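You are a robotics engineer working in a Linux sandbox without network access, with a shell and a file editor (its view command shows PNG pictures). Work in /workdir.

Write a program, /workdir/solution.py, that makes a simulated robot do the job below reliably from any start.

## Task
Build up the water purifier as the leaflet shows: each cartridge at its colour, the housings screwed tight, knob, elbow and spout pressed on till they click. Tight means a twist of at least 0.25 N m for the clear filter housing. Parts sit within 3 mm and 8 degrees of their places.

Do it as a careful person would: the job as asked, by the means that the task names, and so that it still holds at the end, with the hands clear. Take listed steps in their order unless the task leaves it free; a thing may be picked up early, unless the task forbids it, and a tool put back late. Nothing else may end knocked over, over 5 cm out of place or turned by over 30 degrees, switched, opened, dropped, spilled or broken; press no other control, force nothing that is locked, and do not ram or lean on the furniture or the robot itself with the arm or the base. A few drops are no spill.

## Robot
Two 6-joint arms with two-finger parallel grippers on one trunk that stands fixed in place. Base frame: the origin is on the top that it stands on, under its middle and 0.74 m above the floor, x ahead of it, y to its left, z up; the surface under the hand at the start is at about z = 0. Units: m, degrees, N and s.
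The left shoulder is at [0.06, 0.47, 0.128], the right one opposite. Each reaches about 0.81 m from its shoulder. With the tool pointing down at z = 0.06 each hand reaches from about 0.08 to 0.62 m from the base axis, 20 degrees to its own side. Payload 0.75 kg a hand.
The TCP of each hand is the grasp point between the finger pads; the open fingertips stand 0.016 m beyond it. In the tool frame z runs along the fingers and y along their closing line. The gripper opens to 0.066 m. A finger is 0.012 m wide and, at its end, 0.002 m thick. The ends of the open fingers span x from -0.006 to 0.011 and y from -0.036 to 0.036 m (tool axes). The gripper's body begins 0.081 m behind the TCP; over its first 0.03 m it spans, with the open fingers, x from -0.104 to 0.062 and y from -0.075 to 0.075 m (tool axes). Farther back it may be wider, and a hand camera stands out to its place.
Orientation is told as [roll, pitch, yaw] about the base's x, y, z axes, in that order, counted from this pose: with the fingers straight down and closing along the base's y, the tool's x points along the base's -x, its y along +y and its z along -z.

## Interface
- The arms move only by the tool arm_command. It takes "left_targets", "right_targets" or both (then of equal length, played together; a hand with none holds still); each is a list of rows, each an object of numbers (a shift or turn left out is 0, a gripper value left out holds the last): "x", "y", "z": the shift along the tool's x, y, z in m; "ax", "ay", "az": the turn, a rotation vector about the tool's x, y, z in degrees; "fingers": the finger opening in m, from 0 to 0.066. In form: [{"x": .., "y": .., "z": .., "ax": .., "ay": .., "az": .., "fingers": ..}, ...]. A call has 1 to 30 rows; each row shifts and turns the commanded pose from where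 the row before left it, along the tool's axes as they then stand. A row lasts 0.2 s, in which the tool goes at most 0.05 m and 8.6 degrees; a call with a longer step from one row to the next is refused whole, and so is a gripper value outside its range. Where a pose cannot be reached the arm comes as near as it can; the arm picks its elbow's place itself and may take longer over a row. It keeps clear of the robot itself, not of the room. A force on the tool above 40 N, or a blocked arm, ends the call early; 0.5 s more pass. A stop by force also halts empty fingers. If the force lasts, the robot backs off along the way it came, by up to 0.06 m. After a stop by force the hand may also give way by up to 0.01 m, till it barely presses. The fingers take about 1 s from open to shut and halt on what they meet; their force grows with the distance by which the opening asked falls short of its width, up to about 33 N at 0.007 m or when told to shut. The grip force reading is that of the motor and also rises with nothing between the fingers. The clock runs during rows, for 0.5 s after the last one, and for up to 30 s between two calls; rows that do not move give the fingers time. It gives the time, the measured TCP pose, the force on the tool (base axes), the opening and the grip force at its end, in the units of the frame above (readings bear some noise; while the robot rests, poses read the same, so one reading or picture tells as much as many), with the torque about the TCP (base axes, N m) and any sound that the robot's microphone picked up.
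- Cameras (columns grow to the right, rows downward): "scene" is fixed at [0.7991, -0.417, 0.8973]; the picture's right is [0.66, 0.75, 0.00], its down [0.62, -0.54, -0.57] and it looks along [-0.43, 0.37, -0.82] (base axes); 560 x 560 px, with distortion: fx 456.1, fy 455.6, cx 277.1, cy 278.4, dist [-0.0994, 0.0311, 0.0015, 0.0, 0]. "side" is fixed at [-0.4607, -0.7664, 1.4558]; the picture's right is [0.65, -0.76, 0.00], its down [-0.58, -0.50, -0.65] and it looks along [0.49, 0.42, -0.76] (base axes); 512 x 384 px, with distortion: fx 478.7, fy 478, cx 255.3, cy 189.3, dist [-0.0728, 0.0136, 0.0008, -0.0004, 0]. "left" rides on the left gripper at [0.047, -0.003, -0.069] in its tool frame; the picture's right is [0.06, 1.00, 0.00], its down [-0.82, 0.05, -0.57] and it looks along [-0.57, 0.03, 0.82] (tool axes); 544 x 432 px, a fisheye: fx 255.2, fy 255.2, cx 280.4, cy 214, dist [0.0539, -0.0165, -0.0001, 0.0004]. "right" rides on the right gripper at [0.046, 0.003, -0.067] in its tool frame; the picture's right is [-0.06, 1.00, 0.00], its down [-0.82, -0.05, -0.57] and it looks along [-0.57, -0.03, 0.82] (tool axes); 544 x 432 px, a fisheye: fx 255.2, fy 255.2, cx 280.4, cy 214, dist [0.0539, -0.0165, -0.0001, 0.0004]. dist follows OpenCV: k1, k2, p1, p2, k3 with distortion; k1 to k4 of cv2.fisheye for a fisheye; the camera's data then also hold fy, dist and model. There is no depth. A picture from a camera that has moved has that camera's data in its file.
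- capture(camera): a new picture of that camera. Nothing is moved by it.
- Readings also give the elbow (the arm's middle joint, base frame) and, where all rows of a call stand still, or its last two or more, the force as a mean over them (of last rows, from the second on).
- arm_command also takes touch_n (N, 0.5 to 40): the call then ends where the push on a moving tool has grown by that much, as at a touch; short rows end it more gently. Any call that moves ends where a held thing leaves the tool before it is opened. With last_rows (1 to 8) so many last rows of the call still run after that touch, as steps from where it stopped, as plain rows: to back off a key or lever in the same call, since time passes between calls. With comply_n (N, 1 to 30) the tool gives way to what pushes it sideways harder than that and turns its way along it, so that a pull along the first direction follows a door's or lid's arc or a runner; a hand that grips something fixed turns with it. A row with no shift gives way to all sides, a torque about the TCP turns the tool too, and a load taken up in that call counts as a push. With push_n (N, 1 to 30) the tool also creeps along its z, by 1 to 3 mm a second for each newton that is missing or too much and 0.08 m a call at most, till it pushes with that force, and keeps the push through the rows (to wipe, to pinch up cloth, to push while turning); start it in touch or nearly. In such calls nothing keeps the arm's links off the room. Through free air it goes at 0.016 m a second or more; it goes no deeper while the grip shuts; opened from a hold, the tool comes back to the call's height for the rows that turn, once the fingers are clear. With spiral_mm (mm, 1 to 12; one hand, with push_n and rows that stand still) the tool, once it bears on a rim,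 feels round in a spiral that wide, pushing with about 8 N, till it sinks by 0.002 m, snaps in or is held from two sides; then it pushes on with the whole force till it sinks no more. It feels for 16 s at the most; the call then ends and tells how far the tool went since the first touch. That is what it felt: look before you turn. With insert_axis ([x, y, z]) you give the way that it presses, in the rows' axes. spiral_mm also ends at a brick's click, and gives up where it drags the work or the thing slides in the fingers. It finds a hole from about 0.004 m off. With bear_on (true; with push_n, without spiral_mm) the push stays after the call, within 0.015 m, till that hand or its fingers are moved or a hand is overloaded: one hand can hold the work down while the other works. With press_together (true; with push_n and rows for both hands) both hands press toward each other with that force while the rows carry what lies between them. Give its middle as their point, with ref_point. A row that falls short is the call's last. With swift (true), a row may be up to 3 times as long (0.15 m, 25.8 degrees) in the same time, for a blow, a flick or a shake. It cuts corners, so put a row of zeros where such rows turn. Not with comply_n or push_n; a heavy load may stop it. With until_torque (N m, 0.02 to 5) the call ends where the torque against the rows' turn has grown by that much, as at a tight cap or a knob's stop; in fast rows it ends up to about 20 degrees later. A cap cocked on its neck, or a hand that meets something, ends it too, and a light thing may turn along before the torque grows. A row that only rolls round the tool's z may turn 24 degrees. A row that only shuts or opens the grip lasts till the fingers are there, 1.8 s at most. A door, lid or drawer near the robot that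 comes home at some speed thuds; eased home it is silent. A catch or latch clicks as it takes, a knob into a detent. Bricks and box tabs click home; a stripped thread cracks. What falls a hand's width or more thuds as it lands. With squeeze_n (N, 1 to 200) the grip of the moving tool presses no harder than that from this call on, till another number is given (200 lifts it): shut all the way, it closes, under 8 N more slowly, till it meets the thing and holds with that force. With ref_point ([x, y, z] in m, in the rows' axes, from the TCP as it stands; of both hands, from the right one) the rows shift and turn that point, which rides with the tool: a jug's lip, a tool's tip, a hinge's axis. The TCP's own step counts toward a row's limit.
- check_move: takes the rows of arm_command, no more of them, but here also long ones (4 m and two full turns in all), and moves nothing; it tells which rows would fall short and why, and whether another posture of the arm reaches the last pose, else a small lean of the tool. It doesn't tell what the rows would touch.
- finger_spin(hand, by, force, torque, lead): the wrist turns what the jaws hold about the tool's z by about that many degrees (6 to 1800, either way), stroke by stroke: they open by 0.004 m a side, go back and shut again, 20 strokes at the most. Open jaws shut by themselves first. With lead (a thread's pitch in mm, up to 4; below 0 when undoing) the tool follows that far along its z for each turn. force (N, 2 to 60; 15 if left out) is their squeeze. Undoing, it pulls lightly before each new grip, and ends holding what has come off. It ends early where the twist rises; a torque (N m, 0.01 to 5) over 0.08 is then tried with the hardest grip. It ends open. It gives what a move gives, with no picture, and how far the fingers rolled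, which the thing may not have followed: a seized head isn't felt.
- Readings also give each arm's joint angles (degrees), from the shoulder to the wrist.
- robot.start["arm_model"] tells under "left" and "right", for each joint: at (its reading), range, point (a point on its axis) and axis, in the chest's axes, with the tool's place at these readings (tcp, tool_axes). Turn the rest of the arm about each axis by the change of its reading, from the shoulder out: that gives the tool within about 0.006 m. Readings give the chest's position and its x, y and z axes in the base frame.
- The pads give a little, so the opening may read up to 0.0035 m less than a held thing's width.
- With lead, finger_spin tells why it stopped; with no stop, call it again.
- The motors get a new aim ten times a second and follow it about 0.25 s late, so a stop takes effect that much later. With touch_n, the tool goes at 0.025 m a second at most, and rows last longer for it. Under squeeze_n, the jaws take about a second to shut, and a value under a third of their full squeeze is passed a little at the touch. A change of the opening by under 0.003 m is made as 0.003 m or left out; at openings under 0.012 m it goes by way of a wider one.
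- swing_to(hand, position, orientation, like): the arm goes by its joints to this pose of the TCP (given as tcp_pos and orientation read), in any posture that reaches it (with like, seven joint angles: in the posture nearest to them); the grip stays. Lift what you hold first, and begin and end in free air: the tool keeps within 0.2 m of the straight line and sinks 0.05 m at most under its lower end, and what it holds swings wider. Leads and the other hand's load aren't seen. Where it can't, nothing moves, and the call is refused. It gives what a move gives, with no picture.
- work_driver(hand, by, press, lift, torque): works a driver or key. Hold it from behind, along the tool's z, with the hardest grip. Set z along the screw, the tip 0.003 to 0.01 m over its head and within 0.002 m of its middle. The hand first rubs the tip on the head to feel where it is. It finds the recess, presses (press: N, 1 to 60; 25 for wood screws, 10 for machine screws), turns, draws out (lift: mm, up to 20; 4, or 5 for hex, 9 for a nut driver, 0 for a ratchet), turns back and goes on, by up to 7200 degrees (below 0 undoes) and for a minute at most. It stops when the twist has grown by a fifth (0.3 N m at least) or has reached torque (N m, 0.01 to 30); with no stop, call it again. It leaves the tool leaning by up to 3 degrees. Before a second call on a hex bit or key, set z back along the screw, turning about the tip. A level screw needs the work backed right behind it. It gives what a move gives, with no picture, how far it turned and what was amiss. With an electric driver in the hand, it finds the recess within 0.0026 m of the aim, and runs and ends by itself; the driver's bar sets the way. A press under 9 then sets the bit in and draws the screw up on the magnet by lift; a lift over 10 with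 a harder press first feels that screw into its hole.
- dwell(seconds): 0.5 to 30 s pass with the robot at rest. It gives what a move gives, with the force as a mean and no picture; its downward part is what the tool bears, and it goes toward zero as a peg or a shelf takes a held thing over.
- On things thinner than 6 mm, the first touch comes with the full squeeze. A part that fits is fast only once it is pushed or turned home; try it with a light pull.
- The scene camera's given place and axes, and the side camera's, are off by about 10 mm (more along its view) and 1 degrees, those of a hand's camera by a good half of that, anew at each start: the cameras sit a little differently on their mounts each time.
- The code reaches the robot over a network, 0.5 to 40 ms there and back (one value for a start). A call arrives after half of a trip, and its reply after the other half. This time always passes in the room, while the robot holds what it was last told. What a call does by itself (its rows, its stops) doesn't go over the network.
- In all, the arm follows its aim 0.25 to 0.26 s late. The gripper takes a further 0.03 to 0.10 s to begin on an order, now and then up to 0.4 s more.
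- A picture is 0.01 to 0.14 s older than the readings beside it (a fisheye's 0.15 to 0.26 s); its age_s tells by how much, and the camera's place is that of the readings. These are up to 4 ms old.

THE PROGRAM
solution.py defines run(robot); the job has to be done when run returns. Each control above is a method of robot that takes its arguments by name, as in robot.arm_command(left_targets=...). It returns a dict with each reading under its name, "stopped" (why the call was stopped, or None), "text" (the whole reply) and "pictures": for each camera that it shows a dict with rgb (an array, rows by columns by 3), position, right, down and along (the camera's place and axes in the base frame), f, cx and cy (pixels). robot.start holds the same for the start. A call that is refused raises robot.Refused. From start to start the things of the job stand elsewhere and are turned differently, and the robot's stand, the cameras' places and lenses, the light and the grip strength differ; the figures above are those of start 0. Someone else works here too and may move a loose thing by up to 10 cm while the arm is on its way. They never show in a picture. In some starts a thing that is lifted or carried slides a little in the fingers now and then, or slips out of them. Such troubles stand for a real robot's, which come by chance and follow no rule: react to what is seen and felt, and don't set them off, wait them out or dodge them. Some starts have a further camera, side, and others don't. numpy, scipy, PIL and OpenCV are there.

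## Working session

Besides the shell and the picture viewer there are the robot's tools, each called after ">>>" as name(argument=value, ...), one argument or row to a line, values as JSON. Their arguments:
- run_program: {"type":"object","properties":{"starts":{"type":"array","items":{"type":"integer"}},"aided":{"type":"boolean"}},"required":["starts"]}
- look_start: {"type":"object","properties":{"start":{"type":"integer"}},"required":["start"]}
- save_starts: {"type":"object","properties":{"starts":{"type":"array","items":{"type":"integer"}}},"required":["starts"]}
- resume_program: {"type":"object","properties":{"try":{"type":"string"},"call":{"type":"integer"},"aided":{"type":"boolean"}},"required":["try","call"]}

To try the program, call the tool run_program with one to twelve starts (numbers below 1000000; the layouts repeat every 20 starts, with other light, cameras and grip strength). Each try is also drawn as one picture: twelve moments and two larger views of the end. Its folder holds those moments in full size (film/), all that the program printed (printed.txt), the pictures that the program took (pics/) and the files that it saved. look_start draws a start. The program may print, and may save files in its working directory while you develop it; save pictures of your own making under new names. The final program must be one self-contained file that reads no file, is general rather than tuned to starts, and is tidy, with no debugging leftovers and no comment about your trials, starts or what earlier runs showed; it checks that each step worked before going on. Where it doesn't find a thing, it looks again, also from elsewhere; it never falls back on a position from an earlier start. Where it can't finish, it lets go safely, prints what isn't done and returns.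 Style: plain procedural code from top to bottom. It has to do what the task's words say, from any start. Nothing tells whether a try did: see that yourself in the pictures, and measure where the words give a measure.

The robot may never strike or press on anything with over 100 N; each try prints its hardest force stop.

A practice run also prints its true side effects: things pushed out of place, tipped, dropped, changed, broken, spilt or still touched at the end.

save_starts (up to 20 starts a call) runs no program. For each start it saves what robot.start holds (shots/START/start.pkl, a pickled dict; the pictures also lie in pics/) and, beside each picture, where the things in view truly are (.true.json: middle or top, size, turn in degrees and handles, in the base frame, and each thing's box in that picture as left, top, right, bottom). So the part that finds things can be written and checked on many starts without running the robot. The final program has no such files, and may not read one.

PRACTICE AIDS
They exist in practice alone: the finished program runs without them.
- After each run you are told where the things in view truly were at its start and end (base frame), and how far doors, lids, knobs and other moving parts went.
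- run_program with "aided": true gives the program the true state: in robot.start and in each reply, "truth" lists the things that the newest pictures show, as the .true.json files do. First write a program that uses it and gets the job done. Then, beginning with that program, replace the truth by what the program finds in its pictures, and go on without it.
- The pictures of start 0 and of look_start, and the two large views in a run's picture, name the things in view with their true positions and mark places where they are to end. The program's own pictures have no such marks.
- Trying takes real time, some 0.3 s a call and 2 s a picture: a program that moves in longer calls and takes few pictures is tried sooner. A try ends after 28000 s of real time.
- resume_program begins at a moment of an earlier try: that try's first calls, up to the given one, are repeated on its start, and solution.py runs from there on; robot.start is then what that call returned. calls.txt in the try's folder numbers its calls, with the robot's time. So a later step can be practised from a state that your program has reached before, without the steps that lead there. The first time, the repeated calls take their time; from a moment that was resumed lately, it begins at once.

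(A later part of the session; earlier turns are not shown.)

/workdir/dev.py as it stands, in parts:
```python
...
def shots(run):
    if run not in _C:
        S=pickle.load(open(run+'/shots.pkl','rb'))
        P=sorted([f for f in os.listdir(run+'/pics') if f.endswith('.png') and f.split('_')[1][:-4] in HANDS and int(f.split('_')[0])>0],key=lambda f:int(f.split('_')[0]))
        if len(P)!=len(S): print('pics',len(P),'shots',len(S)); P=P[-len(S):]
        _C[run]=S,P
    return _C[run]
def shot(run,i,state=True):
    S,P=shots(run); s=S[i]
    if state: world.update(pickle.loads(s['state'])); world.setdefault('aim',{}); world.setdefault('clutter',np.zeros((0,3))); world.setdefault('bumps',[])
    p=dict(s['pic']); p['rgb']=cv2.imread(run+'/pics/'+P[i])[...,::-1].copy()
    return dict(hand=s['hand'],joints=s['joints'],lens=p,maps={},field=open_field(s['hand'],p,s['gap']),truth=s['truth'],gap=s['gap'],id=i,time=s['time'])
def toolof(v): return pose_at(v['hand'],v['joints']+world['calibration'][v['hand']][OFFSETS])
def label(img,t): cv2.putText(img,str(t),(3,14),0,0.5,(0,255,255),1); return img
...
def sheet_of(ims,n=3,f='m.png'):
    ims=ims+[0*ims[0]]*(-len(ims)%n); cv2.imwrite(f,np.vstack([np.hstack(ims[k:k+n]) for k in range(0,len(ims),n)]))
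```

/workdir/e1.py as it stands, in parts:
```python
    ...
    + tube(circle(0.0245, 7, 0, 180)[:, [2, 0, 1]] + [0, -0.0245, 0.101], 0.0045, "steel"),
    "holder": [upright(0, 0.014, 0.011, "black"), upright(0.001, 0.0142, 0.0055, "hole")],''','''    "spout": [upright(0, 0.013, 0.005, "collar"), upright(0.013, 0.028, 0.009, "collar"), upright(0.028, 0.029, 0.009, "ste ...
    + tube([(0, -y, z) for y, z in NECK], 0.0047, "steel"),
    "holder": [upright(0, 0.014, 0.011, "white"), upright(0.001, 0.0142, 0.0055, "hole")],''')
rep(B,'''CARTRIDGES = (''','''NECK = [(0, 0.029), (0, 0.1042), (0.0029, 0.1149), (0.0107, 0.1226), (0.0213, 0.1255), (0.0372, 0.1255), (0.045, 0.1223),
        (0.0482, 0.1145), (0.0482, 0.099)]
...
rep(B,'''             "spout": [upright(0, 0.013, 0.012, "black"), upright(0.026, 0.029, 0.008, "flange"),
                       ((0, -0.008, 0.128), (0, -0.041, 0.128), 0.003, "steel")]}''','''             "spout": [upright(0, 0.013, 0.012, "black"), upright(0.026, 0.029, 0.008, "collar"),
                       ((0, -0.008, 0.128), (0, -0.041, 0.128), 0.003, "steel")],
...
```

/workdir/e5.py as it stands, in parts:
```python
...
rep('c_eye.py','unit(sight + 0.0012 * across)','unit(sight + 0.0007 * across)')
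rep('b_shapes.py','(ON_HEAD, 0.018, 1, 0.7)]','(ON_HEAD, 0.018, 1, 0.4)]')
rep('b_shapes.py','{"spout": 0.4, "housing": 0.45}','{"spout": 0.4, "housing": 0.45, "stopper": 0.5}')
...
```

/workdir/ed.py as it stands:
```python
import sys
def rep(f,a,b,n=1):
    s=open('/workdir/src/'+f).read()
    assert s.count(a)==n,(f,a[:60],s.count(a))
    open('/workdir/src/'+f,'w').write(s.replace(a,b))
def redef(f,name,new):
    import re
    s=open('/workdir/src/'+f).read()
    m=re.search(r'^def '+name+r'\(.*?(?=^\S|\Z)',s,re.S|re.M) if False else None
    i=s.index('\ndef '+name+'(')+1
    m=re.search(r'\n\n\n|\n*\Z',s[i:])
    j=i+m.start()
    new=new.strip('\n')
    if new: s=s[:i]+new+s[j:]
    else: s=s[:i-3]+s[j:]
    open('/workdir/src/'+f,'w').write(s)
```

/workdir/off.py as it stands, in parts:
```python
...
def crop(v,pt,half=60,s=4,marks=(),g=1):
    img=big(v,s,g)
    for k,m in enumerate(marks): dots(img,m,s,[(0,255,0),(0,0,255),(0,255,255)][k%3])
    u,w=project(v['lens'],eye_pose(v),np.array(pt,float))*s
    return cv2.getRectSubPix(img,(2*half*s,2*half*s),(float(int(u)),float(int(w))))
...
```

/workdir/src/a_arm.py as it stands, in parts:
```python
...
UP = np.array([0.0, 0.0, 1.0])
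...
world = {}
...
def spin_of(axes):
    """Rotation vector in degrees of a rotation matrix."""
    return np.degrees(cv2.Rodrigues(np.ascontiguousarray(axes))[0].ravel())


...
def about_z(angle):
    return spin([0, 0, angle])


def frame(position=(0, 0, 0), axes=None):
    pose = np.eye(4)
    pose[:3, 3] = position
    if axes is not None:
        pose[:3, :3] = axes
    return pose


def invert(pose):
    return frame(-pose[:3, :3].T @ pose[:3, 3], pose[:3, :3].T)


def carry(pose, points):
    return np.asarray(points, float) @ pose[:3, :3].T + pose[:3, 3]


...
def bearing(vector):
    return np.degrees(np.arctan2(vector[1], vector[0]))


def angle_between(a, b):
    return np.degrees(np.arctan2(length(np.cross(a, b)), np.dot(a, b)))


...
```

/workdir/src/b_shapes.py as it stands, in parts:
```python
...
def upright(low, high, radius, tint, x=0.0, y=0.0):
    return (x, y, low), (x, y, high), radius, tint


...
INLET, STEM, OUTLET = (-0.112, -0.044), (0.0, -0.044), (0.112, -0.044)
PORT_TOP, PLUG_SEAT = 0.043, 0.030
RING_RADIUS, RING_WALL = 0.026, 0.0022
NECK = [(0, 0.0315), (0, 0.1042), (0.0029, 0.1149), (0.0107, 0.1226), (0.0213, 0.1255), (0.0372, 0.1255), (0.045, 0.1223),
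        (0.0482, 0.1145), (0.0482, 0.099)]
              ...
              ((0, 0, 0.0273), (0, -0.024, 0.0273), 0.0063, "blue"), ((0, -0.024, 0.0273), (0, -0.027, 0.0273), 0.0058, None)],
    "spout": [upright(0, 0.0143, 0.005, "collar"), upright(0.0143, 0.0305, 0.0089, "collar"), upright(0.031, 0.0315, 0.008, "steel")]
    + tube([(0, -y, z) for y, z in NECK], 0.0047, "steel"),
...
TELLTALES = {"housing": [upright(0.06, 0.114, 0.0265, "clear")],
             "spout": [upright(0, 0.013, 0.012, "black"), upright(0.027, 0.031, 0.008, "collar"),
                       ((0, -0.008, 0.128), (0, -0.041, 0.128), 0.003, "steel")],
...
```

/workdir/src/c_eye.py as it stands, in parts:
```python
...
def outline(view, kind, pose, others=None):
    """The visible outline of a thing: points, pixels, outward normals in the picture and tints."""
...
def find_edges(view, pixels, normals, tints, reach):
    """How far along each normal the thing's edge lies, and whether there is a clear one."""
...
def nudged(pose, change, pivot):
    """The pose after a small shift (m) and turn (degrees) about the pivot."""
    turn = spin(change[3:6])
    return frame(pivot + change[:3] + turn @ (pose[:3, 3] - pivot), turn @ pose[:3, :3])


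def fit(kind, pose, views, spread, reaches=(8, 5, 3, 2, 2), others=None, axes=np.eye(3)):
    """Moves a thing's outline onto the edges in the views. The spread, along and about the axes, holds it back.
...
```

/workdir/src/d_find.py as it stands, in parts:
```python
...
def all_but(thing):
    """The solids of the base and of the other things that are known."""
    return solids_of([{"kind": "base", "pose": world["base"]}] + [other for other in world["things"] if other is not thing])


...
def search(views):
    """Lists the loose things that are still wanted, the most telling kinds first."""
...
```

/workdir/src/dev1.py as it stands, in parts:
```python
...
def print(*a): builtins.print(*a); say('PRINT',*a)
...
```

```bash
cd /workdir && cat > e4.py <<'E'
from ed import *
rep('b_shapes.py','NECK = [(0, 0.029),','NECK = [(0, 0.0315),')
rep('b_shapes.py','''[upright(0, 0.013, 0.005, "collar"), upright(0.013, 0.028, 0.009, "collar"), upright(0.028, 0.029, 0.009, "steel")]''',
'''[upright(0, 0.0143, 0.005, "collar"), upright(0.0143, 0.0305, 0.0089, "collar"), upright(0.031, 0.0315, 0.008, "steel")]''')
rep('b_shapes.py','upright(0.026, 0.029, 0.008, "collar")','upright(0.027, 0.031, 0.008, "collar")')
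E
python3 e4.py; cat > t48.py <<'E'
exec(open('dev.py').read())
ims=[]
np.set_printoptions(precision=1)
for R,ids in (('runs/034_start63',range(12,24)),('runs/033_start63',range(10,16))):
  L=pickle.loads(shots(R)[0][list(ids)[0]]['state'])['held']['right']; ih=L['in_hand']
  for i in ids:
    v=shot(R,i); T=toolof(v); P=T@ih; o=all_but(None); g=carry(P,L['grasp']['point']); out=[]
    for sl,sw in itertools.product((0,0.005,0.01,-0.005),(0,-5,5,-10,10)):
        S=nudged(P,np.array([0,0,-sl,*(sw*T[:3,1])]),g)
        r=fit('spout',S,[v],[0.0005,0.0005,0.002,0.7,2,1],(5,3,2),o,T[:3,:3])
        d=invert(T)@r['pose']
        out.append((round(r['share'],2),r['support'],sl*1e3,sw,(d[:3,3]-ih[:3,3])*1e3,round(spin_of(d[:3,:3]@ih[:3,:3].T)[1],1),r))
    print(R[5:8],i,*out[0][:6],'| best',*max(out,key=lambda o:o[0])[:6],'|',[o[0] for o in out])
    b=max(out,key=lambda o:o[0])[6]['pose']
    pts,px,nr,ti=outline(v,'spout',b,o); off,cl=find_edges(v,px,nr,ti,2); ok=cl&(abs(off)<1.5)
    ims.append(label(crop(v,carry(P,[0,0,0.02]),36,4,[px[ok],px[~ok]]),i))
sheet_of(ims,6)
E
python3 t48.py
```

```text
034 12 0.79 22 0.0 0 [-0.8 -0.   0.7] -0.8 | best 0.97 29 5.0 -5 [-2.5 -0.3  4.7] -2.5 | [0.79, 0.43, 0.61, 0.71, 0.56, 0.94, 0.97, 0.38, 0.62, 0.56, 0.46, 0.96, 0.5, 0.6, 0.59, 0.9, 0.8, 0.57, 0.67, 0.35]
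034 13 0.76 22 0.0 0 [ 0.4  0.2 -1.3] 0.6 | best 0.86 25 -5.0 0 [ 1.3  0.3 -3.8] 1.0 | [0.76, 0.36, 0.61, 0.47, 0.49, 0.71, 0.73, 0.36, 0.28, 0.39, 0.68, 0.63, 0.43, 0.46, 0.36, 0.86, 0.56, 0.83, 0.36, 0.27]
034 14 0.86 25 0.0 0 [-0.5  0.  -0.6] -0.3 | best 0.86 25 0.0 0 [-0.5  0.  -0.6] -0.3 | [0.86, 0.25, 0.55, 0.53, 0.31, 0.77, 0.59, 0.13, 0.22, 0.28, 0.33, 0.67, 0.36, 0.42, 0.27, 0.86, 0.62, 0.86, 0.27, 0.26]
034 15 0.86 25 0.0 0 [-0.5 -0.  -0.6] -0.3 | best 0.93 27 -5.0 0 [ 0.3  0.1 -3.1] 0.1 | [0.86, 0.35, 0.48, 0.65, 0.29, 0.73, 0.67, 0.29, 0.28, 0.39, 0.27, 0.68, 0.36, 0.54, 0.28, 0.93, 0.69, 0.93, 0.27, 0.18]
034 16 0.83 24 0.0 0 [-0.4 -0.1 -0.7] -0.3 | best 0.97 28 -5.0 0 [ 0.4  0.1 -3.3] 0.1 | [0.83, 0.67, 0.33, 0.53, 0.44, 0.77, 0.59, 0.41, 0.33, 0.46, 0.5, 0.67, 0.52, 0.42, 0.48, 0.97, 0.71, 0.47, 0.27, 0.37]
034 17 0.86 25 0.0 0 [-0.2 -0.1 -0.8] -0.0 | best 0.86 25 0.0 0 [-0.2 -0.1 -0.8] -0.0 | [0.86, 0.26, 0.33, 0.65, 0.38, 0.63, 0.48, 0.31, 0.33, 0.51, 0.38, 0.57, 0.48, 0.46, 0.45, 0.86, 0.69, 0.63, 0.27, 0.35]
034 18 0.83 25 0.0 0 [ 0.8  0.  -1. ] 0.9 | best 0.97 28 -5.0 0 [ 1.8  0.  -3.7] 1.3 | [0.83, 0.53, 0.58, 0.29, 0.41, 0.81, 0.62, 0.33, 0.47, 0.53, 0.77, 0.61, 0.42, 0.31, 0.45, 0.97, 0.6, 0.69, 0.6, 0.39]
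034 19 0.84 26 0.0 0 [ 0.8 -0.2 -1.1] 0.8 | best 0.9 26 -5.0 0 [ 1.5  0.  -3.2] 1.0 | [0.84, 0.58, 0.55, 0.41, 0.29, 0.84, 0.52, 0.24, 0.39, 0.35, 0.81, 0.57, 0.33, 0.32, 0.39, 0.9, 0.59, 0.86, 0.36, 0.24]
034 20 0.66 21 0.0 0 [0.7 0.2 0.2] 0.7 | best 0.93 26 -5.0 0 [-0.3 -0.2 -3.5] -0.5 | [0.66, 0.67, 0.36, 0.38, 0.47, 0.58, 0.64, 0.44, 0.29, 0.4, 0.44, 0.7, 0.29, 0.44, 0.3, 0.93, 0.56, 0.59, 0.5, 0.22]
034 21 0.89 24 0.0 0 [-1.3 -0.3 -0.9] -1.0 | best 0.93 25 0.0 -5 [-1.4 -0.2 -1.6] -1.6 | [0.89, 0.93, 0.22, 0.35, 0.33, 0.83, 0.7, 0.36, 0.28, 0.39, 0.35, 0.67, 0.4, 0.54, 0.18, 0.93, 0.62, 0.48, 0.54, 0.27]
034 22 0.59 17 0.0 0 [-0.8 -0.9 -0.1] -0.7 | best 0.85 33 0.0 10 [ 9.5 -0.2  0.2] 9.0 | [0.59, 0.4, 0.57, 0.29, 0.85, 0.55, 0.41, 0.78, 0.5, 0.83, 0.43, 0.33, 0.71, 0.32, 0.67, 0.54, 0.27, 0.45, 0.27, 0.84]
034 23 0.62 18 0.0 0 [-1.  -0.8 -0.2] -0.9 | best 0.87 33 0.0 10 [ 9.6 -0.2  0.2] 9.1 | [0.62, 0.43, 0.73, 0.35, 0.87, 0.66, 0.56, 0.73, 0.42, 0.76, 0.26, 0.38, 0.68, 0.38, 0.68, 0.63, 0.4, 0.38, 0.3, 0.81]
033 10 0.9 28 0.0 0 [ 0.6 -0.4 -0.3] 0.5 | best 0.9 28 0.0 0 [ 0.6 -0.4 -0.3] 0.5 | [0.9, 0.44, 0.59, 0.41, 0.43, 0.74, 0.48, 0.41, 0.44, 0.54, 0.54, 0.57, 0.48, 0.42, 0.64, 0.76, 0.56, 0.52, 0.5, 0.42]
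033 11 0.93 28 0.0 0 [ 0.3 -0.4  0. ] 0.2 | best 0.93 28 0.0 0 [ 0.3 -0.4  0. ] 0.2 | [0.93, 0.5, 0.61, 0.29, 0.47, 0.67, 0.52, 0.54, 0.44, 0.61, 0.53, 0.64, 0.71, 0.42, 0.64, 0.86, 0.63, 0.68, 0.62, 0.58]
033 12 0.87 26 0.0 0 [ 0.4 -0.5  0. ] 0.3 | best 0.87 26 0.0 0 [ 0.4 -0.5  0. ] 0.3 | [0.87, 0.53, 0.7, 0.29, 0.49, 0.86, 0.69, 0.41, 0.35, 0.59, 0.54, 0.75, 0.46, 0.5, 0.51, 0.69, 0.78, 0.58, 0.75, 0.67]
033 13 0.66 21 0.0 0 [ 0.3 -0.3  0.2] 0.2 | best 0.75 6 -5.0 -10 [-11.5   0.1  -6.5] -10.6 | [0.66, 0.53, 0.61, 0.24, 0.43, 0.68, 0.46, 0.41, 0.39, 0.47, 0.58, 0.64, 0.55, 0.46, 0.43, 0.33, 0.63, 0.55, 0.75, 0.61]
033 14 0.63 17 0.0 0 [-1.5  0.1  0.1] -1.2 | best 0.87 13 -5.0 -5 [-7.2 -0.8 -6.4] -6.2 | [0.63, 0.7, 0.42, 0.62, 0.32, 0.5, 0.64, 0.3, 0.67, 0.3, 0.38, 0.5, 0.29, 0.71, 0.33, 0.74, 0.87, 0.41, 0.55, 0.33]
033 15 0.63 17 0.0 0 [-1.7 -0.1  0.2] -1.4 | best 0.86 19 5.0 -5 [-6.7 -0.6  3.1] -6.2 | [0.63, 0.82, 0.64, 0.54, 0.47, 0.5, 0.86, 0.49, 0.57, 0.37, 0.49, 0.4, 0.55, 0.5, 0.39, 0.58, 0.52, 0.38, 0.64, 0.42]
```

View /workdir/m.png

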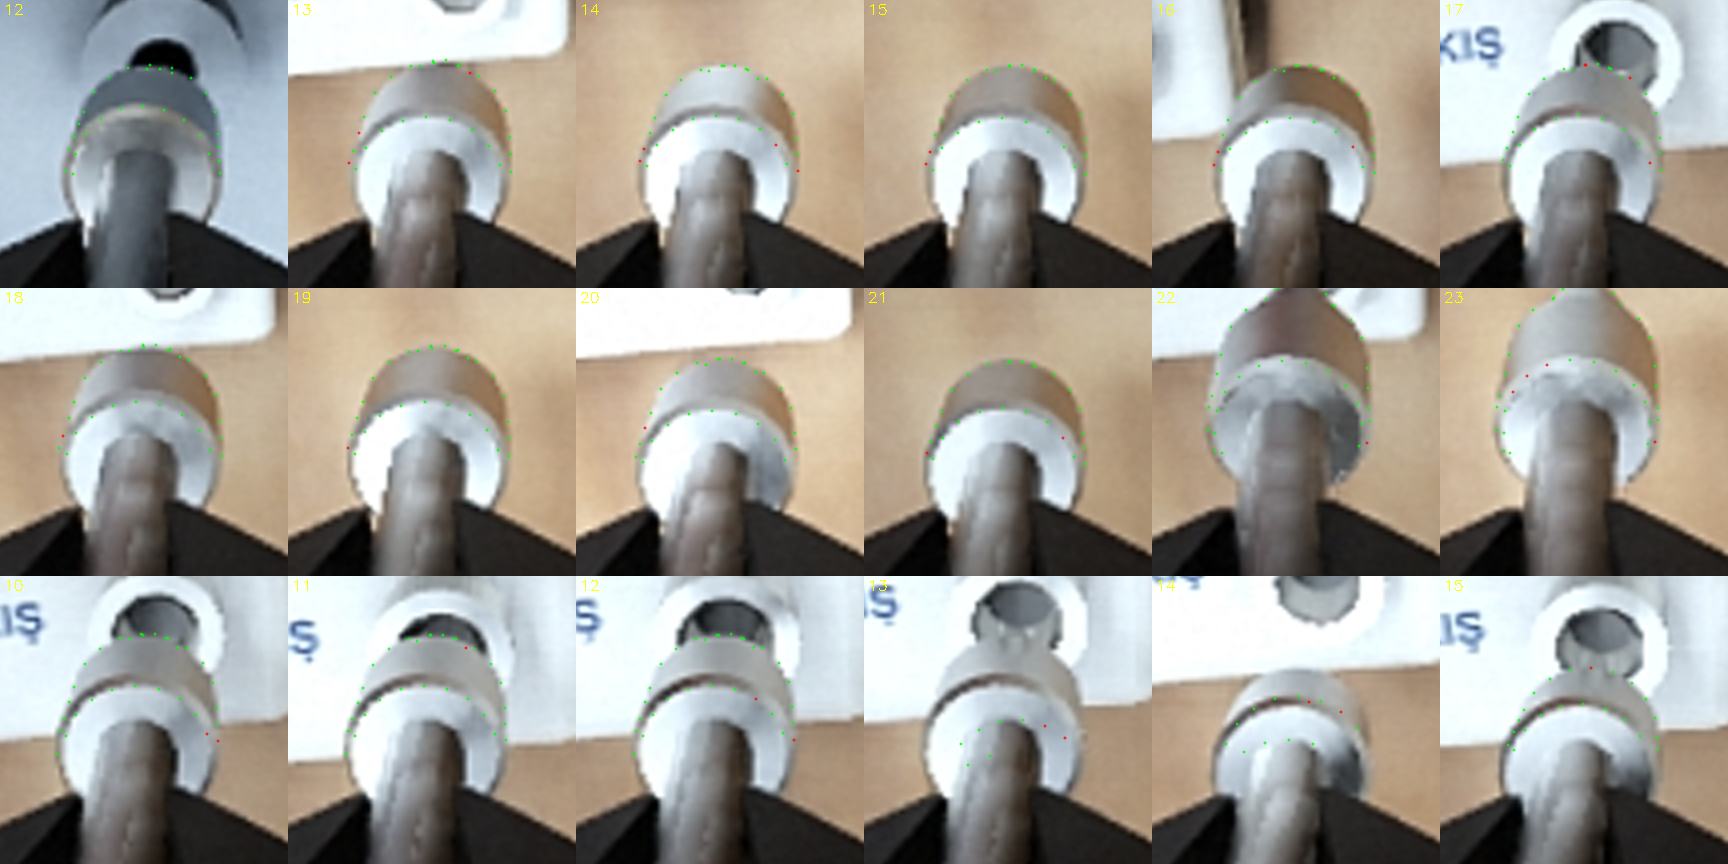

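```bash
cd /workdir && grep -H "PRINT\|  ! " runs/0{22,23,24,25,26,27,28,29,30,31}_*/out.txt | grep -v "snap\|against the turn\|torque" | cut -c1-190 | head -70; echo; grep -H "  load " runs/031_*/out.txt | awk '{print}' | python3 -c "
import sys,re
for l in sys.stdin:
    m=re.search(r' d \[([^\]]*)\]',l); d=[float(x) for x in m[1].split()]
    if abs(d[2])>2.5: print(l.strip()[:170])"
```

```text
runs/022_start40/out.txt: 294.6 PRINT sealing ring 1: the base is not where it was
runs/022_start40/out.txt: 330.8 PRINT sealing ring 1: the base is not where it was
runs/022_start40/out.txt: 370.3 PRINT sealing ring 1: the base is not where it was
runs/022_start40/out.txt: 393.5 PRINT sealing ring 1: no hand can take it as it lies
runs/022_start40/out.txt: 426.6 PRINT sealing ring 1: the base is not where it was
runs/022_start40/out.txt: 480.7 PRINT sealing ring 1: the base is not where it was
runs/022_start40/out.txt: 488.4 PRINT Stopped: it could not be fitted
runs/022_start40/out.txt: 489.9 PRINT Not done: sealing ring 1, sealing ring 2, sealing ring 3, cartridge 1, cartridge 2, cartridge 3, stopper 1, stopper 2, stopper 3, housing 1, housing 2, 
runs/022_start45/out.txt: 133.7 PRINT moving the base: the left arm cannot swing there: it found no way there; nothing moved
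runs/022_start45/out.txt: 404.5 PRINT cartridge 1: it does not sit right
runs/022_start45/out.txt: 707.8 PRINT cartridge 1: it is not to be found
runs/022_start45/out.txt:1109.1 PRINT cartridge 1: it is not to be found
runs/022_start45/out.txt:1484.4 PRINT cartridge 1: it is not to be found
runs/022_start45/out.txt:1923.0 PRINT cartridge 1: it is not to be found
runs/022_start45/out.txt:2356.4 PRINT cartridge 1: it is not to be found
runs/022_start45/out.txt:2374.1 PRINT Stopped: it could not be fitted
runs/022_start45/out.txt:2376.0 PRINT Not done: cartridge 1, cartridge 2, cartridge 3, stopper 1, stopper 2, stopper 3, housing 1, housing 2, housing 3, knob, elbow, spout
runs/022_start48/out.txt: 161.2   ! arm_command stopped in row 1 (left hand): the held thing left the tool; the commanded pose is now the measured one 
runs/022_start48/out.txt: 161.2 PRINT moving the base: stopped in row 1 (left hand): the held thing left the tool; the commanded pose is now the measured one
runs/022_start48/out.txt: 162.6   ! swing_to stopped (left hand): the held thing left the tool; the commanded pose is now the measured one 
runs/022_start48/out.txt: 162.6 PRINT getting ready: stopped (left hand): the held thing left the tool; the commanded pose is now the measured one
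runs/022_start48/out.txt: 163.8   ! swing_to stopped (right hand): the held thing left the tool; the commanded pose is now the measured one 
runs/022_start48/out.txt: 163.8 PRINT getting ready: stopped (right hand): the held thing left the tool; the commanded pose is now the measured one
runs/022_start48/out.txt: 485.8 PRINT sealing ring 3: the base is not where it was
runs/022_start48/out.txt: 518.0   ! arm_command stopped in row 3 (left hand): the held thing left the tool; the commanded pose is now the measured one 
runs/022_start48/out.txt: 518.0 PRINT sealing ring 3: stopped in row 3 (left hand): the held thing left the tool; the commanded pose is now the measured one
runs/022_start48/out.txt: 542.1 PRINT sealing ring 3: it is not between the fingers as it should be
runs/022_start48/out.txt: 576.5 PRINT sealing ring 3: the base is not where it was
runs/022_start48/out.txt: 734.0 PRINT cartridge 1: it does not sit right
runs/022_start48/out.txt: 779.6 PRINT cartridge 1: it does not sit right
runs/022_start48/out.txt:1027.7 PRINT cartridge 1: it is not to be found
runs/022_start48/out.txt:1368.1 PRINT cartridge 1: it is not to be found
runs/022_start48/out.txt:1767.8 PRINT cartridge 1: it is not to be found
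runs/022_start48/out.txt:2213.2 PRINT cartridge 1: it is not to be found
runs/022_start48/out.txt:2232.3 PRINT Stopped: it could not be fitted
runs/022_start48/out.txt:2234.2 PRINT Not done: cartridge 1, cartridge 2, cartridge 3, stopper 1, stopper 2, stopper 3, housing 1, housing 2, housing 3, knob, elbow, spout
runs/022_start55/out.txt: 153.2   ! arm_command stopped in row 1 (right hand): the held thing left the tool; the commanded pose is now the measured one 
runs/022_start55/out.txt: 158.3 PRINT moving the base: stopped in row 1 (right hand): the held thing left the tool; the commanded pose is now the measured one
runs/022_start55/out.txt: 496.8 PRINT cartridge 1: it does not sit right
runs/022_start55/out.txt: 755.7 PRINT cartridge 1: it is not to be found
runs/022_start55/out.txt:1123.6 PRINT cartridge 1: it is not to be found
runs/022_start55/out.txt:1516.1 PRINT cartridge 1: it is not to be found
runs/023_start45/out.txt: 563.4 PRINT stopper 2: it does not sit right
runs/023_start45/out.txt: 621.0   ! arm_command stopped in row 2 (left hand): it sank and bears again, or is held from two sides; the commanded pose is now th 
runs/023_start45/out.txt: 641.2 PRINT stopper 2: it does not sit right
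runs/023_start45/out.txt: 663.4 PRINT stopper 2: it is not between the fingers as it should be
runs/023_start45/out.txt: 671.3 PRINT Stopped: it could not be fitted
runs/023_start45/out.txt: 672.8 PRINT Not done: stopper 2, stopper 3, housing 1, housing 2, housing 3, knob, elbow, spout
runs/024_start45/out.txt: 524.5 PRINT stopper 2: no hand can take it as it lies
runs/024_start45/out.txt: 624.1   ! arm_command stopped in row 4 (left hand): the force on the tool passed its limit at 40 N (the readings are from after the  
runs/024_start45/out.txt: 624.1 PRINT stopper 3: stopped in row 4 (left hand): the force on the tool passed its limit at 40 N (the readings are from after the stop); the commanded pose is no
runs/024_start45/out.txt: 646.9   ! arm_command stopped in row 3 (left hand): the force on the tool passed its limit at 40 N (the readings are from after the  
runs/024_start45/out.txt: 646.9 PRINT stopper 3: stopped in row 3 (left hand): the force on the tool passed its limit at 40 N (the readings are from after the stop); the commanded pose is no
runs/024_start45/out.txt: 670.7   ! arm_command stopped in row 3 (left hand): the force on the tool passed its limit at 40 N (the readings are from after the  
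runs/024_start45/out.txt: 670.7 PRINT stopper 3: stopped in row 3 (left hand): the force on the tool passed its limit at 40 N (the readings are from after the stop); the commanded pose is no
runs/024_start45/out.txt: 677.5 PRINT Stopped: it could not be fitted
runs/024_start45/out.txt: 679.0 PRINT Not done: stopper 3, housing 1, housing 2, housing 3, knob, elbow, spout
runs/025_start45/out.txt: 928.0 PRINT housing 1: the housing does not get tight
runs/025_start45/out.txt:1247.2 PRINT housing 1: the housing does not get tight
runs/025_start45/out.txt:1564.7 PRINT housing 1: the housing does not get tight
runs/025_start45/out.txt:1572.7 PRINT Stopped: it could not be fitted
runs/025_start45/out.txt:1574.2 PRINT Not done: housing 1, housing 2, housing 3, knob, elbow, spout
runs/027_start45/out.txt:1129.4 PRINT knob: the base is not where it was
runs/027_start45/out.txt:1134.2   ! swing_to stopped (right hand): the force on the tool passed its limit at 56 N (the readings are from after the stop); t 
runs/027_start45/out.txt:1135.8   ! arm_command  thud
runs/027_start45/out.txt:1172.0 PRINT knob: the base is not where it was
runs/027_start45/out.txt:1177.0   ! swing_to stopped (right hand): the force on the tool passed its limit at 56 N (the readings are from after the stop); t 
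runs/027_start45/out.txt:1178.6   ! arm_command  thud
runs/027_start45/out.txt:1211.6 PRINT knob: the base is not where it was
runs/027_start45/out.txt:1218.0   ! arm_command stopped in row 6 (right hand): the force on the tool passed its limit at 40 N (the readings are from after the 

runs/031_start61/out.txt: 558.1   load #98 [(0.36, 20), (0.4, 23), (0.53, 31)] d [ 0.9  0.3 11. ] [0.  0.3 0. ]
runs/031_start61/out.txt: 564.5   load #99 [(0.58, 37), (0.9, 57), (0.9, 57)] d [0.8 0.1 7.7] [-0.1 -0.3  0. ]
runs/031_start61/out.txt:1114.4   load #138 [(0.47, 38), (0.54, 46), (0.28, 25)] d [-1.   0.2  3.6] [ 0.1 -0.3 -0.1]
runs/031_start63/out.txt: 567.7   load #102 [(0.83, 20), (0.88, 23), (0.3, 8)] d [-3.4  0.2  3.9] [ 0.2  2.4 -0. ]
runs/031_start63/out.txt: 621.8   load #108 [(0.69, 18), (0.89, 24), (0.08, 2)] d [-3.4  0.3  3.2] [ 0.   2.6 -0. ]
runs/031_start64/out.txt: 427.6   load #83 [(0.77, 41), (0.53, 31), (0.47, 28)] d [-0.5  0.8 -2.6] [-0.  -0.1  0. ]
runs/031_start64/out.txt: 572.0   load #106 [(0.88, 23), (0.92, 24), (0.25, 7)] d [-3.4 -0.1  3.3] [-0.2  2.2  0. ]
runs/031_start64/out.txt:1470.8   load #174 [(0.74, 32), (0.86, 37), (0.24, 11)] d [1.3 0.1 3.5] [-0.5 -1.   1.4]
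runs/031_start66/out.txt: 627.8   load #107 [(0.77, 20), (0.85, 23), (0.07, 2)] d [-3.3  0.3  3.2] [-0.   2.6  0. ]
runs/031_start66/out.txt: 745.8   load #120 [(0.62, 50), (0.65, 58), (0.43, 38)] d [ 0.6 -0.   3.4] [-0.1 -0.7  0. ]
runs/031_start68/out.txt: 572.9   load #101 [(0.83, 20), (0.96, 24), (0.31, 8)] d [-3.   0.1  3. ] [-0.   1.9  0. ]
runs/031_start68/out.txt: 627.4   load #107 [(0.58, 15), (0.7, 19), (0.04, 1)] d [-3.6  0.   3.2] [ 0.   1.4 -0. ]
```

```bash
cd /workdir && cat > t51.py <<'E'
exec(open('dev.py').read())
import re
np.set_printoptions(precision=1)
for R in ('031_start61','031_start63','031_start64','033_start63','034_start63','031_start66','031_start68','030_start45','029_start45'):
    L=open(f'runs/{R}/out.txt').read().split('\n')
    for k,l in enumerate(L):
        if "placed ('elbow'" in l:
            i=int(re.search(r'#(\d+)',L[k-1])[1]); ty=float(re.search(r'\] y(-?\d+) t\d+ z',l)[1])
            v=shot('runs/'+R,i); out=[]
            for d in (0,-7,7):
              for sp in (5,10):
                place=world['base']@frame([*INLET,PLUG_SEAT+0.001],about_z(ty+d))
                th=[t for t in world['things'] if t['kind']=='elbow'][0]
                r=fit('elbow',place,[v],[0.002,0.002,0.003,3,3,sp],(8,5,3,2),all_but(th))
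                o=invert(world['base'])@r['pose']; out.append(f"{bearing(o[:,0])-ty:.1f}/t{angle_between(o[:3,2],UP):.0f}")
            print(R,i,ty,out,round(r['share'],2))
E
python3 t51.py
```

```text
031_start61 163 -6.0 ['1.0/t3', '1.1/t3', '-0.4/t3', '0.7/t3', '9.9/t3', '10.6/t3'] 0.75
031_start63 150 2.0 ['-0.4/t3', '-0.3/t3', '-8.6/t2', '-10.8/t2', '-0.2/t3', '-0.3/t3'] 0.95
031_start64 183 -3.0 ['0.8/t2', '0.8/t2', '0.3/t2', '0.7/t2', '5.4/t2', '0.8/t2'] 0.9
033_start63 5 1.0 ['-0.1/t2', '-0.1/t2', '-8.5/t1', '-10.5/t1', '0.2/t2', '-0.0/t2'] 0.93
034_start63 5 17.0 ['-0.0/t3', '-0.0/t3', '-8.9/t3', '-11.4/t3', '0.3/t3', '0.0/t3'] 0.93
030_start45 12 -4.0 ['1.1/t1', '1.2/t1', '-6.8/t2', '0.9/t1', '1.3/t1', '1.2/t2'] 0.8
```

```bash
cd /workdir && sed -n 268,304p runs/031_start61/out.txt | cut -c1-170; grep -h -A8 "lined up.*\[-11" runs/030_start45/out.txt runs/031_start63/out.txt | cut -c1-170; grep -h -A1 "snap" runs/03[0-4]*/out.txt | grep bear | cut -c1-100
```

```text
1350.4 ===== elbow cpu 138 calls 853 pics 151
1359.7  examine #151 True elbow [ 342.5 -429.6   12.2] y30 t91 | err [0.7 1.5 0.2] y38.0 t90 share 0.99  
1359.7  plan right cost 8.8 final False tilts 31 60 point [  0. -12.  27.]
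1373.2  picked #153 ('elbow', 0.8, 41) elbow [ 344.1 -429.9   41.9] y27 t91 | err [ 0.3  1.2 -0.1] y35.0 t90 g 0.0398
1380.4   load #154 [(0.84, 37), (0.82, 36), (0.16, 7)] d [-0.4  0.3  0.2] [ 0.3 -0.3 -0.4]
1380.4   base #154 (0.0, 0) 0.0 d [0. 0. 0.] 0.0
1383.4   load #155 [(0.73, 32), (0.45, 20), (0.14, 5)] d [0.  0.1 0.1] [ 0.1 -0.4 -0.1]
1383.4   base #155 (0.0, 0) 0.0 d [0. 0. 0.] 0.0
1383.4  lined up onbase [-118.9  -55.5   69.2] t0.6 | true [-119.6  -53.5   69. ] y-31 t0 z[0.051, 0.087]
1386.3  lowered onbase [-118.3  -55.9   50.7] t0.4 | true [-118.6  -53.4   50. ] y-31 t0 z[0.032, 0.068] F[-0.5, -1.4, 4.0] T[0.06, 0.16, 0.28] g0.0398
1390.0  released onbase [-118.3  -55.9   50.7] t0.4 | true [-119.6  -53.5   49. ] y-34 t6 z[0.029, 0.069]
1404.6  examine #156 True elbow [124.1 -44.5  49.3] y-38 t4 | err [-0.8 -0.5  0.3] y-38.0 t6 share 0.98  
1404.6  plan right cost 1.8 final True tilts 19 15 point [ 0.  0. 27.]
1423.6  picked #158 ('elbow', 0.9, 37) elbow [123.6 -44.9  82.9] y-39 t4 | err [-0.3 -0.8 -0.1] y-39.0 t6 g 0.0165
1426.2   load #159 [(0.94, 15), (0.94, 15), (0.33, 6)] d [-0.6  0.2  0.1] [ 0.1 -0.3 -0. ]
1426.2   base #159 (0.9, 55) 61 d [1.4 0.9 0.4] 0.7
1429.9   load #160 [(0.75, 12), (0.38, 5), (0.26, 5)] d [-0.4  0.1  0.4] [0.1 0.2 0. ]
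1429.9   base #160 (0.92, 33) 36 d [0.4 0.4 0.5] 0.0
1431.1  lined up onbase [-111.5  -57.4   66.3] t0.2 | true [-111.4  -54.9   66. ] y0 t2 z[0.048, 0.085]
1437.4   load #161 [(0.94, 15), (0.94, 15), (0.42, 10)] d [-1.1 -0.   0.1] [0.  0.8 0. ]
1437.4   base #161 (0.95, 60) 63 d [0.1 0.1 0.3] 0.0
1442.9   load #162 [(0.69, 11), (0.69, 11), (0.26, 5)] d [ 0.1 -0.1  0. ] [-0. -0.  0.]
1442.9   base #162 (0.91, 40) 44 d [0.4 0.3 0.5] -0.0
1444.9  lined up onbase [-113.5  -55.2   67.4] t0.3 | true [-113.4  -55.    70. ] y-1 t6 z[0.05, 0.09]
1447.7  lowered onbase [-113.1  -54.1   51.4] t0.4 | true [-112.5  -54.    54. ] y-2 t6 z[0.034, 0.074] F[0.2, 0.2, 3.8] T[-0.2, -0.06, 0.04] g0.0165
1449.0   bear 7 [ 0.9 -2.2 -1.1] F[0.8, 1.6, 2.9] T[0.52, 0.06, -0.06] g0.0165 [0.031, 0.067]
1452.7  released onbase [-112.8  -56.9   48.4] t0.6 | true [-114.4  -56.1   49. ] y-6 t5 z[0.029, 0.069]
1453.9   base #163 (0.95, 60) 63 d [0.5 0.4 0.2] -0.1
1453.9  placed ('elbow', 0.71, 29) onbase [-112.   -57.5   49. ] t0.0 | true [-114.4  -56.1   49. ] y-6 t5 z[0.029, 0.069]
1463.0   bear 7 [ 0.8 -0.7  1.8] F[-0.2, -5.9, 7.1] T[0.36, 0.02, 0.01] g0.007 [0.029, 0.069]
1464.1   bear 13 [ 1.3 -0.9  0.9] F[2.2, 7.1, 19.2] T[-0.4, 0.16, -0.01] g0.007 [0.028, 0.068]
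1465.2   ! arm_command  snap
1465.2   bear 18 [ 2.3 -0.4  0.3] F[1.0, -2.1, 20.4] T[0.12, -0.12, 0.0] g0.007 [0.03, 0.066]
1467.6  pushed onbase [-112.   -57.5   48. ] t0.0 | true [-113.4  -55.    48. ] y-6 t0 z[0.03, 0.066]
1468.8   base #164 (0.86, 37) 43 d [ 0.4 -0.2 -0.1] 0.0
1468.8  CONFIRMED ('elbow', 0.97, 38) onbase [-112.   -57.5   48. ] t0.0 | true [-113.4  -55.    48. ] y-6 t0 z[0.03, 0.066]
1468.8 ===== spout cpu 143 calls 937 pics 165
1210.1  lined up onbase [-111.2  -57.9   65.7] t0.2 | true [-113.3  -54.    66. ] y-1 t0 z[0.048, 0.084]
1215.4   load #10 [(0.76, 13), (0.05, 1), (0.25, 5)] d [-1.3 -0.4 -0.4] [-0.2  0.4 -0.2]
1215.4   base #10 (0.81, 29) 36 d [ 1.1 -0.5  0. ] 0.3
1217.5   load #11 [(0.62, 10), (0.18, 2), (0.17, 3)] d [ 0.1  0.  -0.1] [ 0.  -0.6  0. ]
1217.5   base #11 (0.96, 22) 23 d [ 1.2 -0.1 -0.1] 0.3
1219.7  lined up onbase [-110.2  -55.9   66.7] t0.1 | true [-112.3  -54.    70. ] y-1 t10 z[0.048, 0.091]
1222.1  lowered onbase [-110.5  -54.5   51. ] t0.7 | true [-113.4  -53.    54. ] y-2 t10 z[0.033, 0.075] F[0.1, -2.9, 9.2] T[-0.01, 0.11, 0.0] g0.0166
1223.2   bear 7 [0.2 0.3 0.3] F[1.4, 5.6, 4.4] T[0.45, -0.03, -0.04] g0.0166 [0.031, 0.071]
1226.1  released onbase [-110.4  -56.    49.2] t0.2 | true [-114.2  -56.1   49. ] y-4 t5 z[0.029, 0.069]
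1227.1   base #12 (0.97, 36) 37 d [ 1.3  0.1 -0. ] 0.2
1227.1  placed ('elbow', 0.78, 32) onbase [-112.   -57.5   49. ] t0.0 | true [-114.2  -56.1   49. ] y-4 t5 z[0.029, 0.069]
1232.8   bear 7 [1.6 2.1 2.5] F[1.9, 7.2, 9.9] T[0.29, -0.19, 0.03] g0.0053 [0.031, 0.067]
1233.7   bear 13 [2.5 2.8 2.4] F[2.3, 12.6, 17.7] T[-0.09, -0.2, 0.06] g0.0053 [0.03, 0.067]
1234.6   ! arm_command  snap
--
1310.6  lined up onbase [-111.9  -56.1   67.3] t0.1 | true [-112.5  -54.    68. ] y-2 t2 z[0.049, 0.086]
1313.3  lowered onbase [-111.8  -56.    49.2] t0.2 | true [-112.5  -54.    50. ] y-2 t1 z[0.031, 0.068] F[0.7, 1.5, 6.4] T[-0.32, -0.01, 0.01] g0.0165
1314.6   bear 7 [ 0.4 -0.8  0.4] F[-0.1, -0.3, 6.0] T[0.54, -0.08, -0.01] g0.0165 [0.031, 0.068]
1318.4  released onbase [-111.4  -57.1   49.4] t0.1 | true [-111.4  -55.9   49. ] y2 t5 z[0.029, 0.069]
1319.6   base #150 (0.88, 21) 24 d [ 0.7  1.6 -0.1] 0.1
1319.6  placed ('elbow', 0.9, 36) onbase [-112.   -57.5   49. ] t0.0 | true [-111.4  -55.9   49. ] y2 t5 z[0.029, 0.069]
1328.8   bear 7 [-1.   0.7  2.4] F[0.5, 2.2, 9.3] T[0.03, 0.07, 0.0] g0.0053 [0.03, 0.068]
1330.0   bear 13 [-1.4  1.   2.2] F[0.3, 5.2, 16.2] T[0.03, -0.08, 0.01] g0.0053 [0.03, 0.068]
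1331.1   ! arm_command  snap
1234.6   bear 18 [3.4 3.3 1.4] F[3.5, 15.5, 19.0] T[-0.32, -0.03, 0.0] g0.0052 [0.03, 0.066]
1272.2   bear 24 [ -2.6  -6.8 -14.8] F[-2.0, -2.3, 19.6] T[-1.72, -0.01, 0.0] g0.0078 [0.029, 0.161]
1347.0   bear 18 [-1.5 -1.8  0.2] F[-1.0, -1.8, 22.0] T[0.14, 0.15, -0.01] g0.007 [0.034, 0.053]
1465.2   bear 18 [ 2.3 -0.4  0.3] F[1.0, -2.1, 20.4] T[0.12, -0.12, 0.0] g0.007 [0.03, 0.066]
1516.7   bear 18 [-3.1 -0.6 -0.9] F[2.4, 3.8, 19.5] T[-0.27, 0.28, 0.01] g0.0077 [0.03, 0.161]
1272.7   bear 18 [ 0.9 -1.2  0.8] F[1.4, -0.4, 21.0] T[0.16, 0.08, 0.05] g0.0061 [0.034, 0.053]
1331.1   bear 18 [-2.   2.2  0.9] F[1.6, 11.6, 20.1] T[-0.19, -0.05, 0.02] g0.0051 [0.03, 0.066]
1379.2   bear 13 [-0.1 -0.3  1.8] F[4.0, 5.7, 16.8] T[-0.31, 0.06, 0.02] g0.0076 [0.03, 0.161]
1283.6   bear 24 [-1.1  0.9  0.5] F[5.0, 10.9, 29.2] T[-0.13, 0.24, 0.05] g0.0067 [0.034, 0.053]
1543.2   bear 18 [2.2 2.3 0.7] F[1.8, 9.7, 18.4] T[-0.19, -0.18, 0.09] g0.0053 [0.029, 0.067]
1330.8   bear 18 [ 0.6 -0.4  0.2] F[2.0, 2.6, 18.4] T[0.09, -0.15, 0.02] g0.007 [0.034, 0.053]
1326.5   bear 18 [0.6 2.7 1. ] F[0.2, 4.5, 15.7] T[0.43, -0.12, -0.01] g0.007 [0.03, 0.066]
1323.6   bear 18 [-3.1  2.   0.9] F[1.7, 12.3, 22.5] T[-0.16, -0.02, 0.03] g0.0051 [0.03, 0.066]
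```

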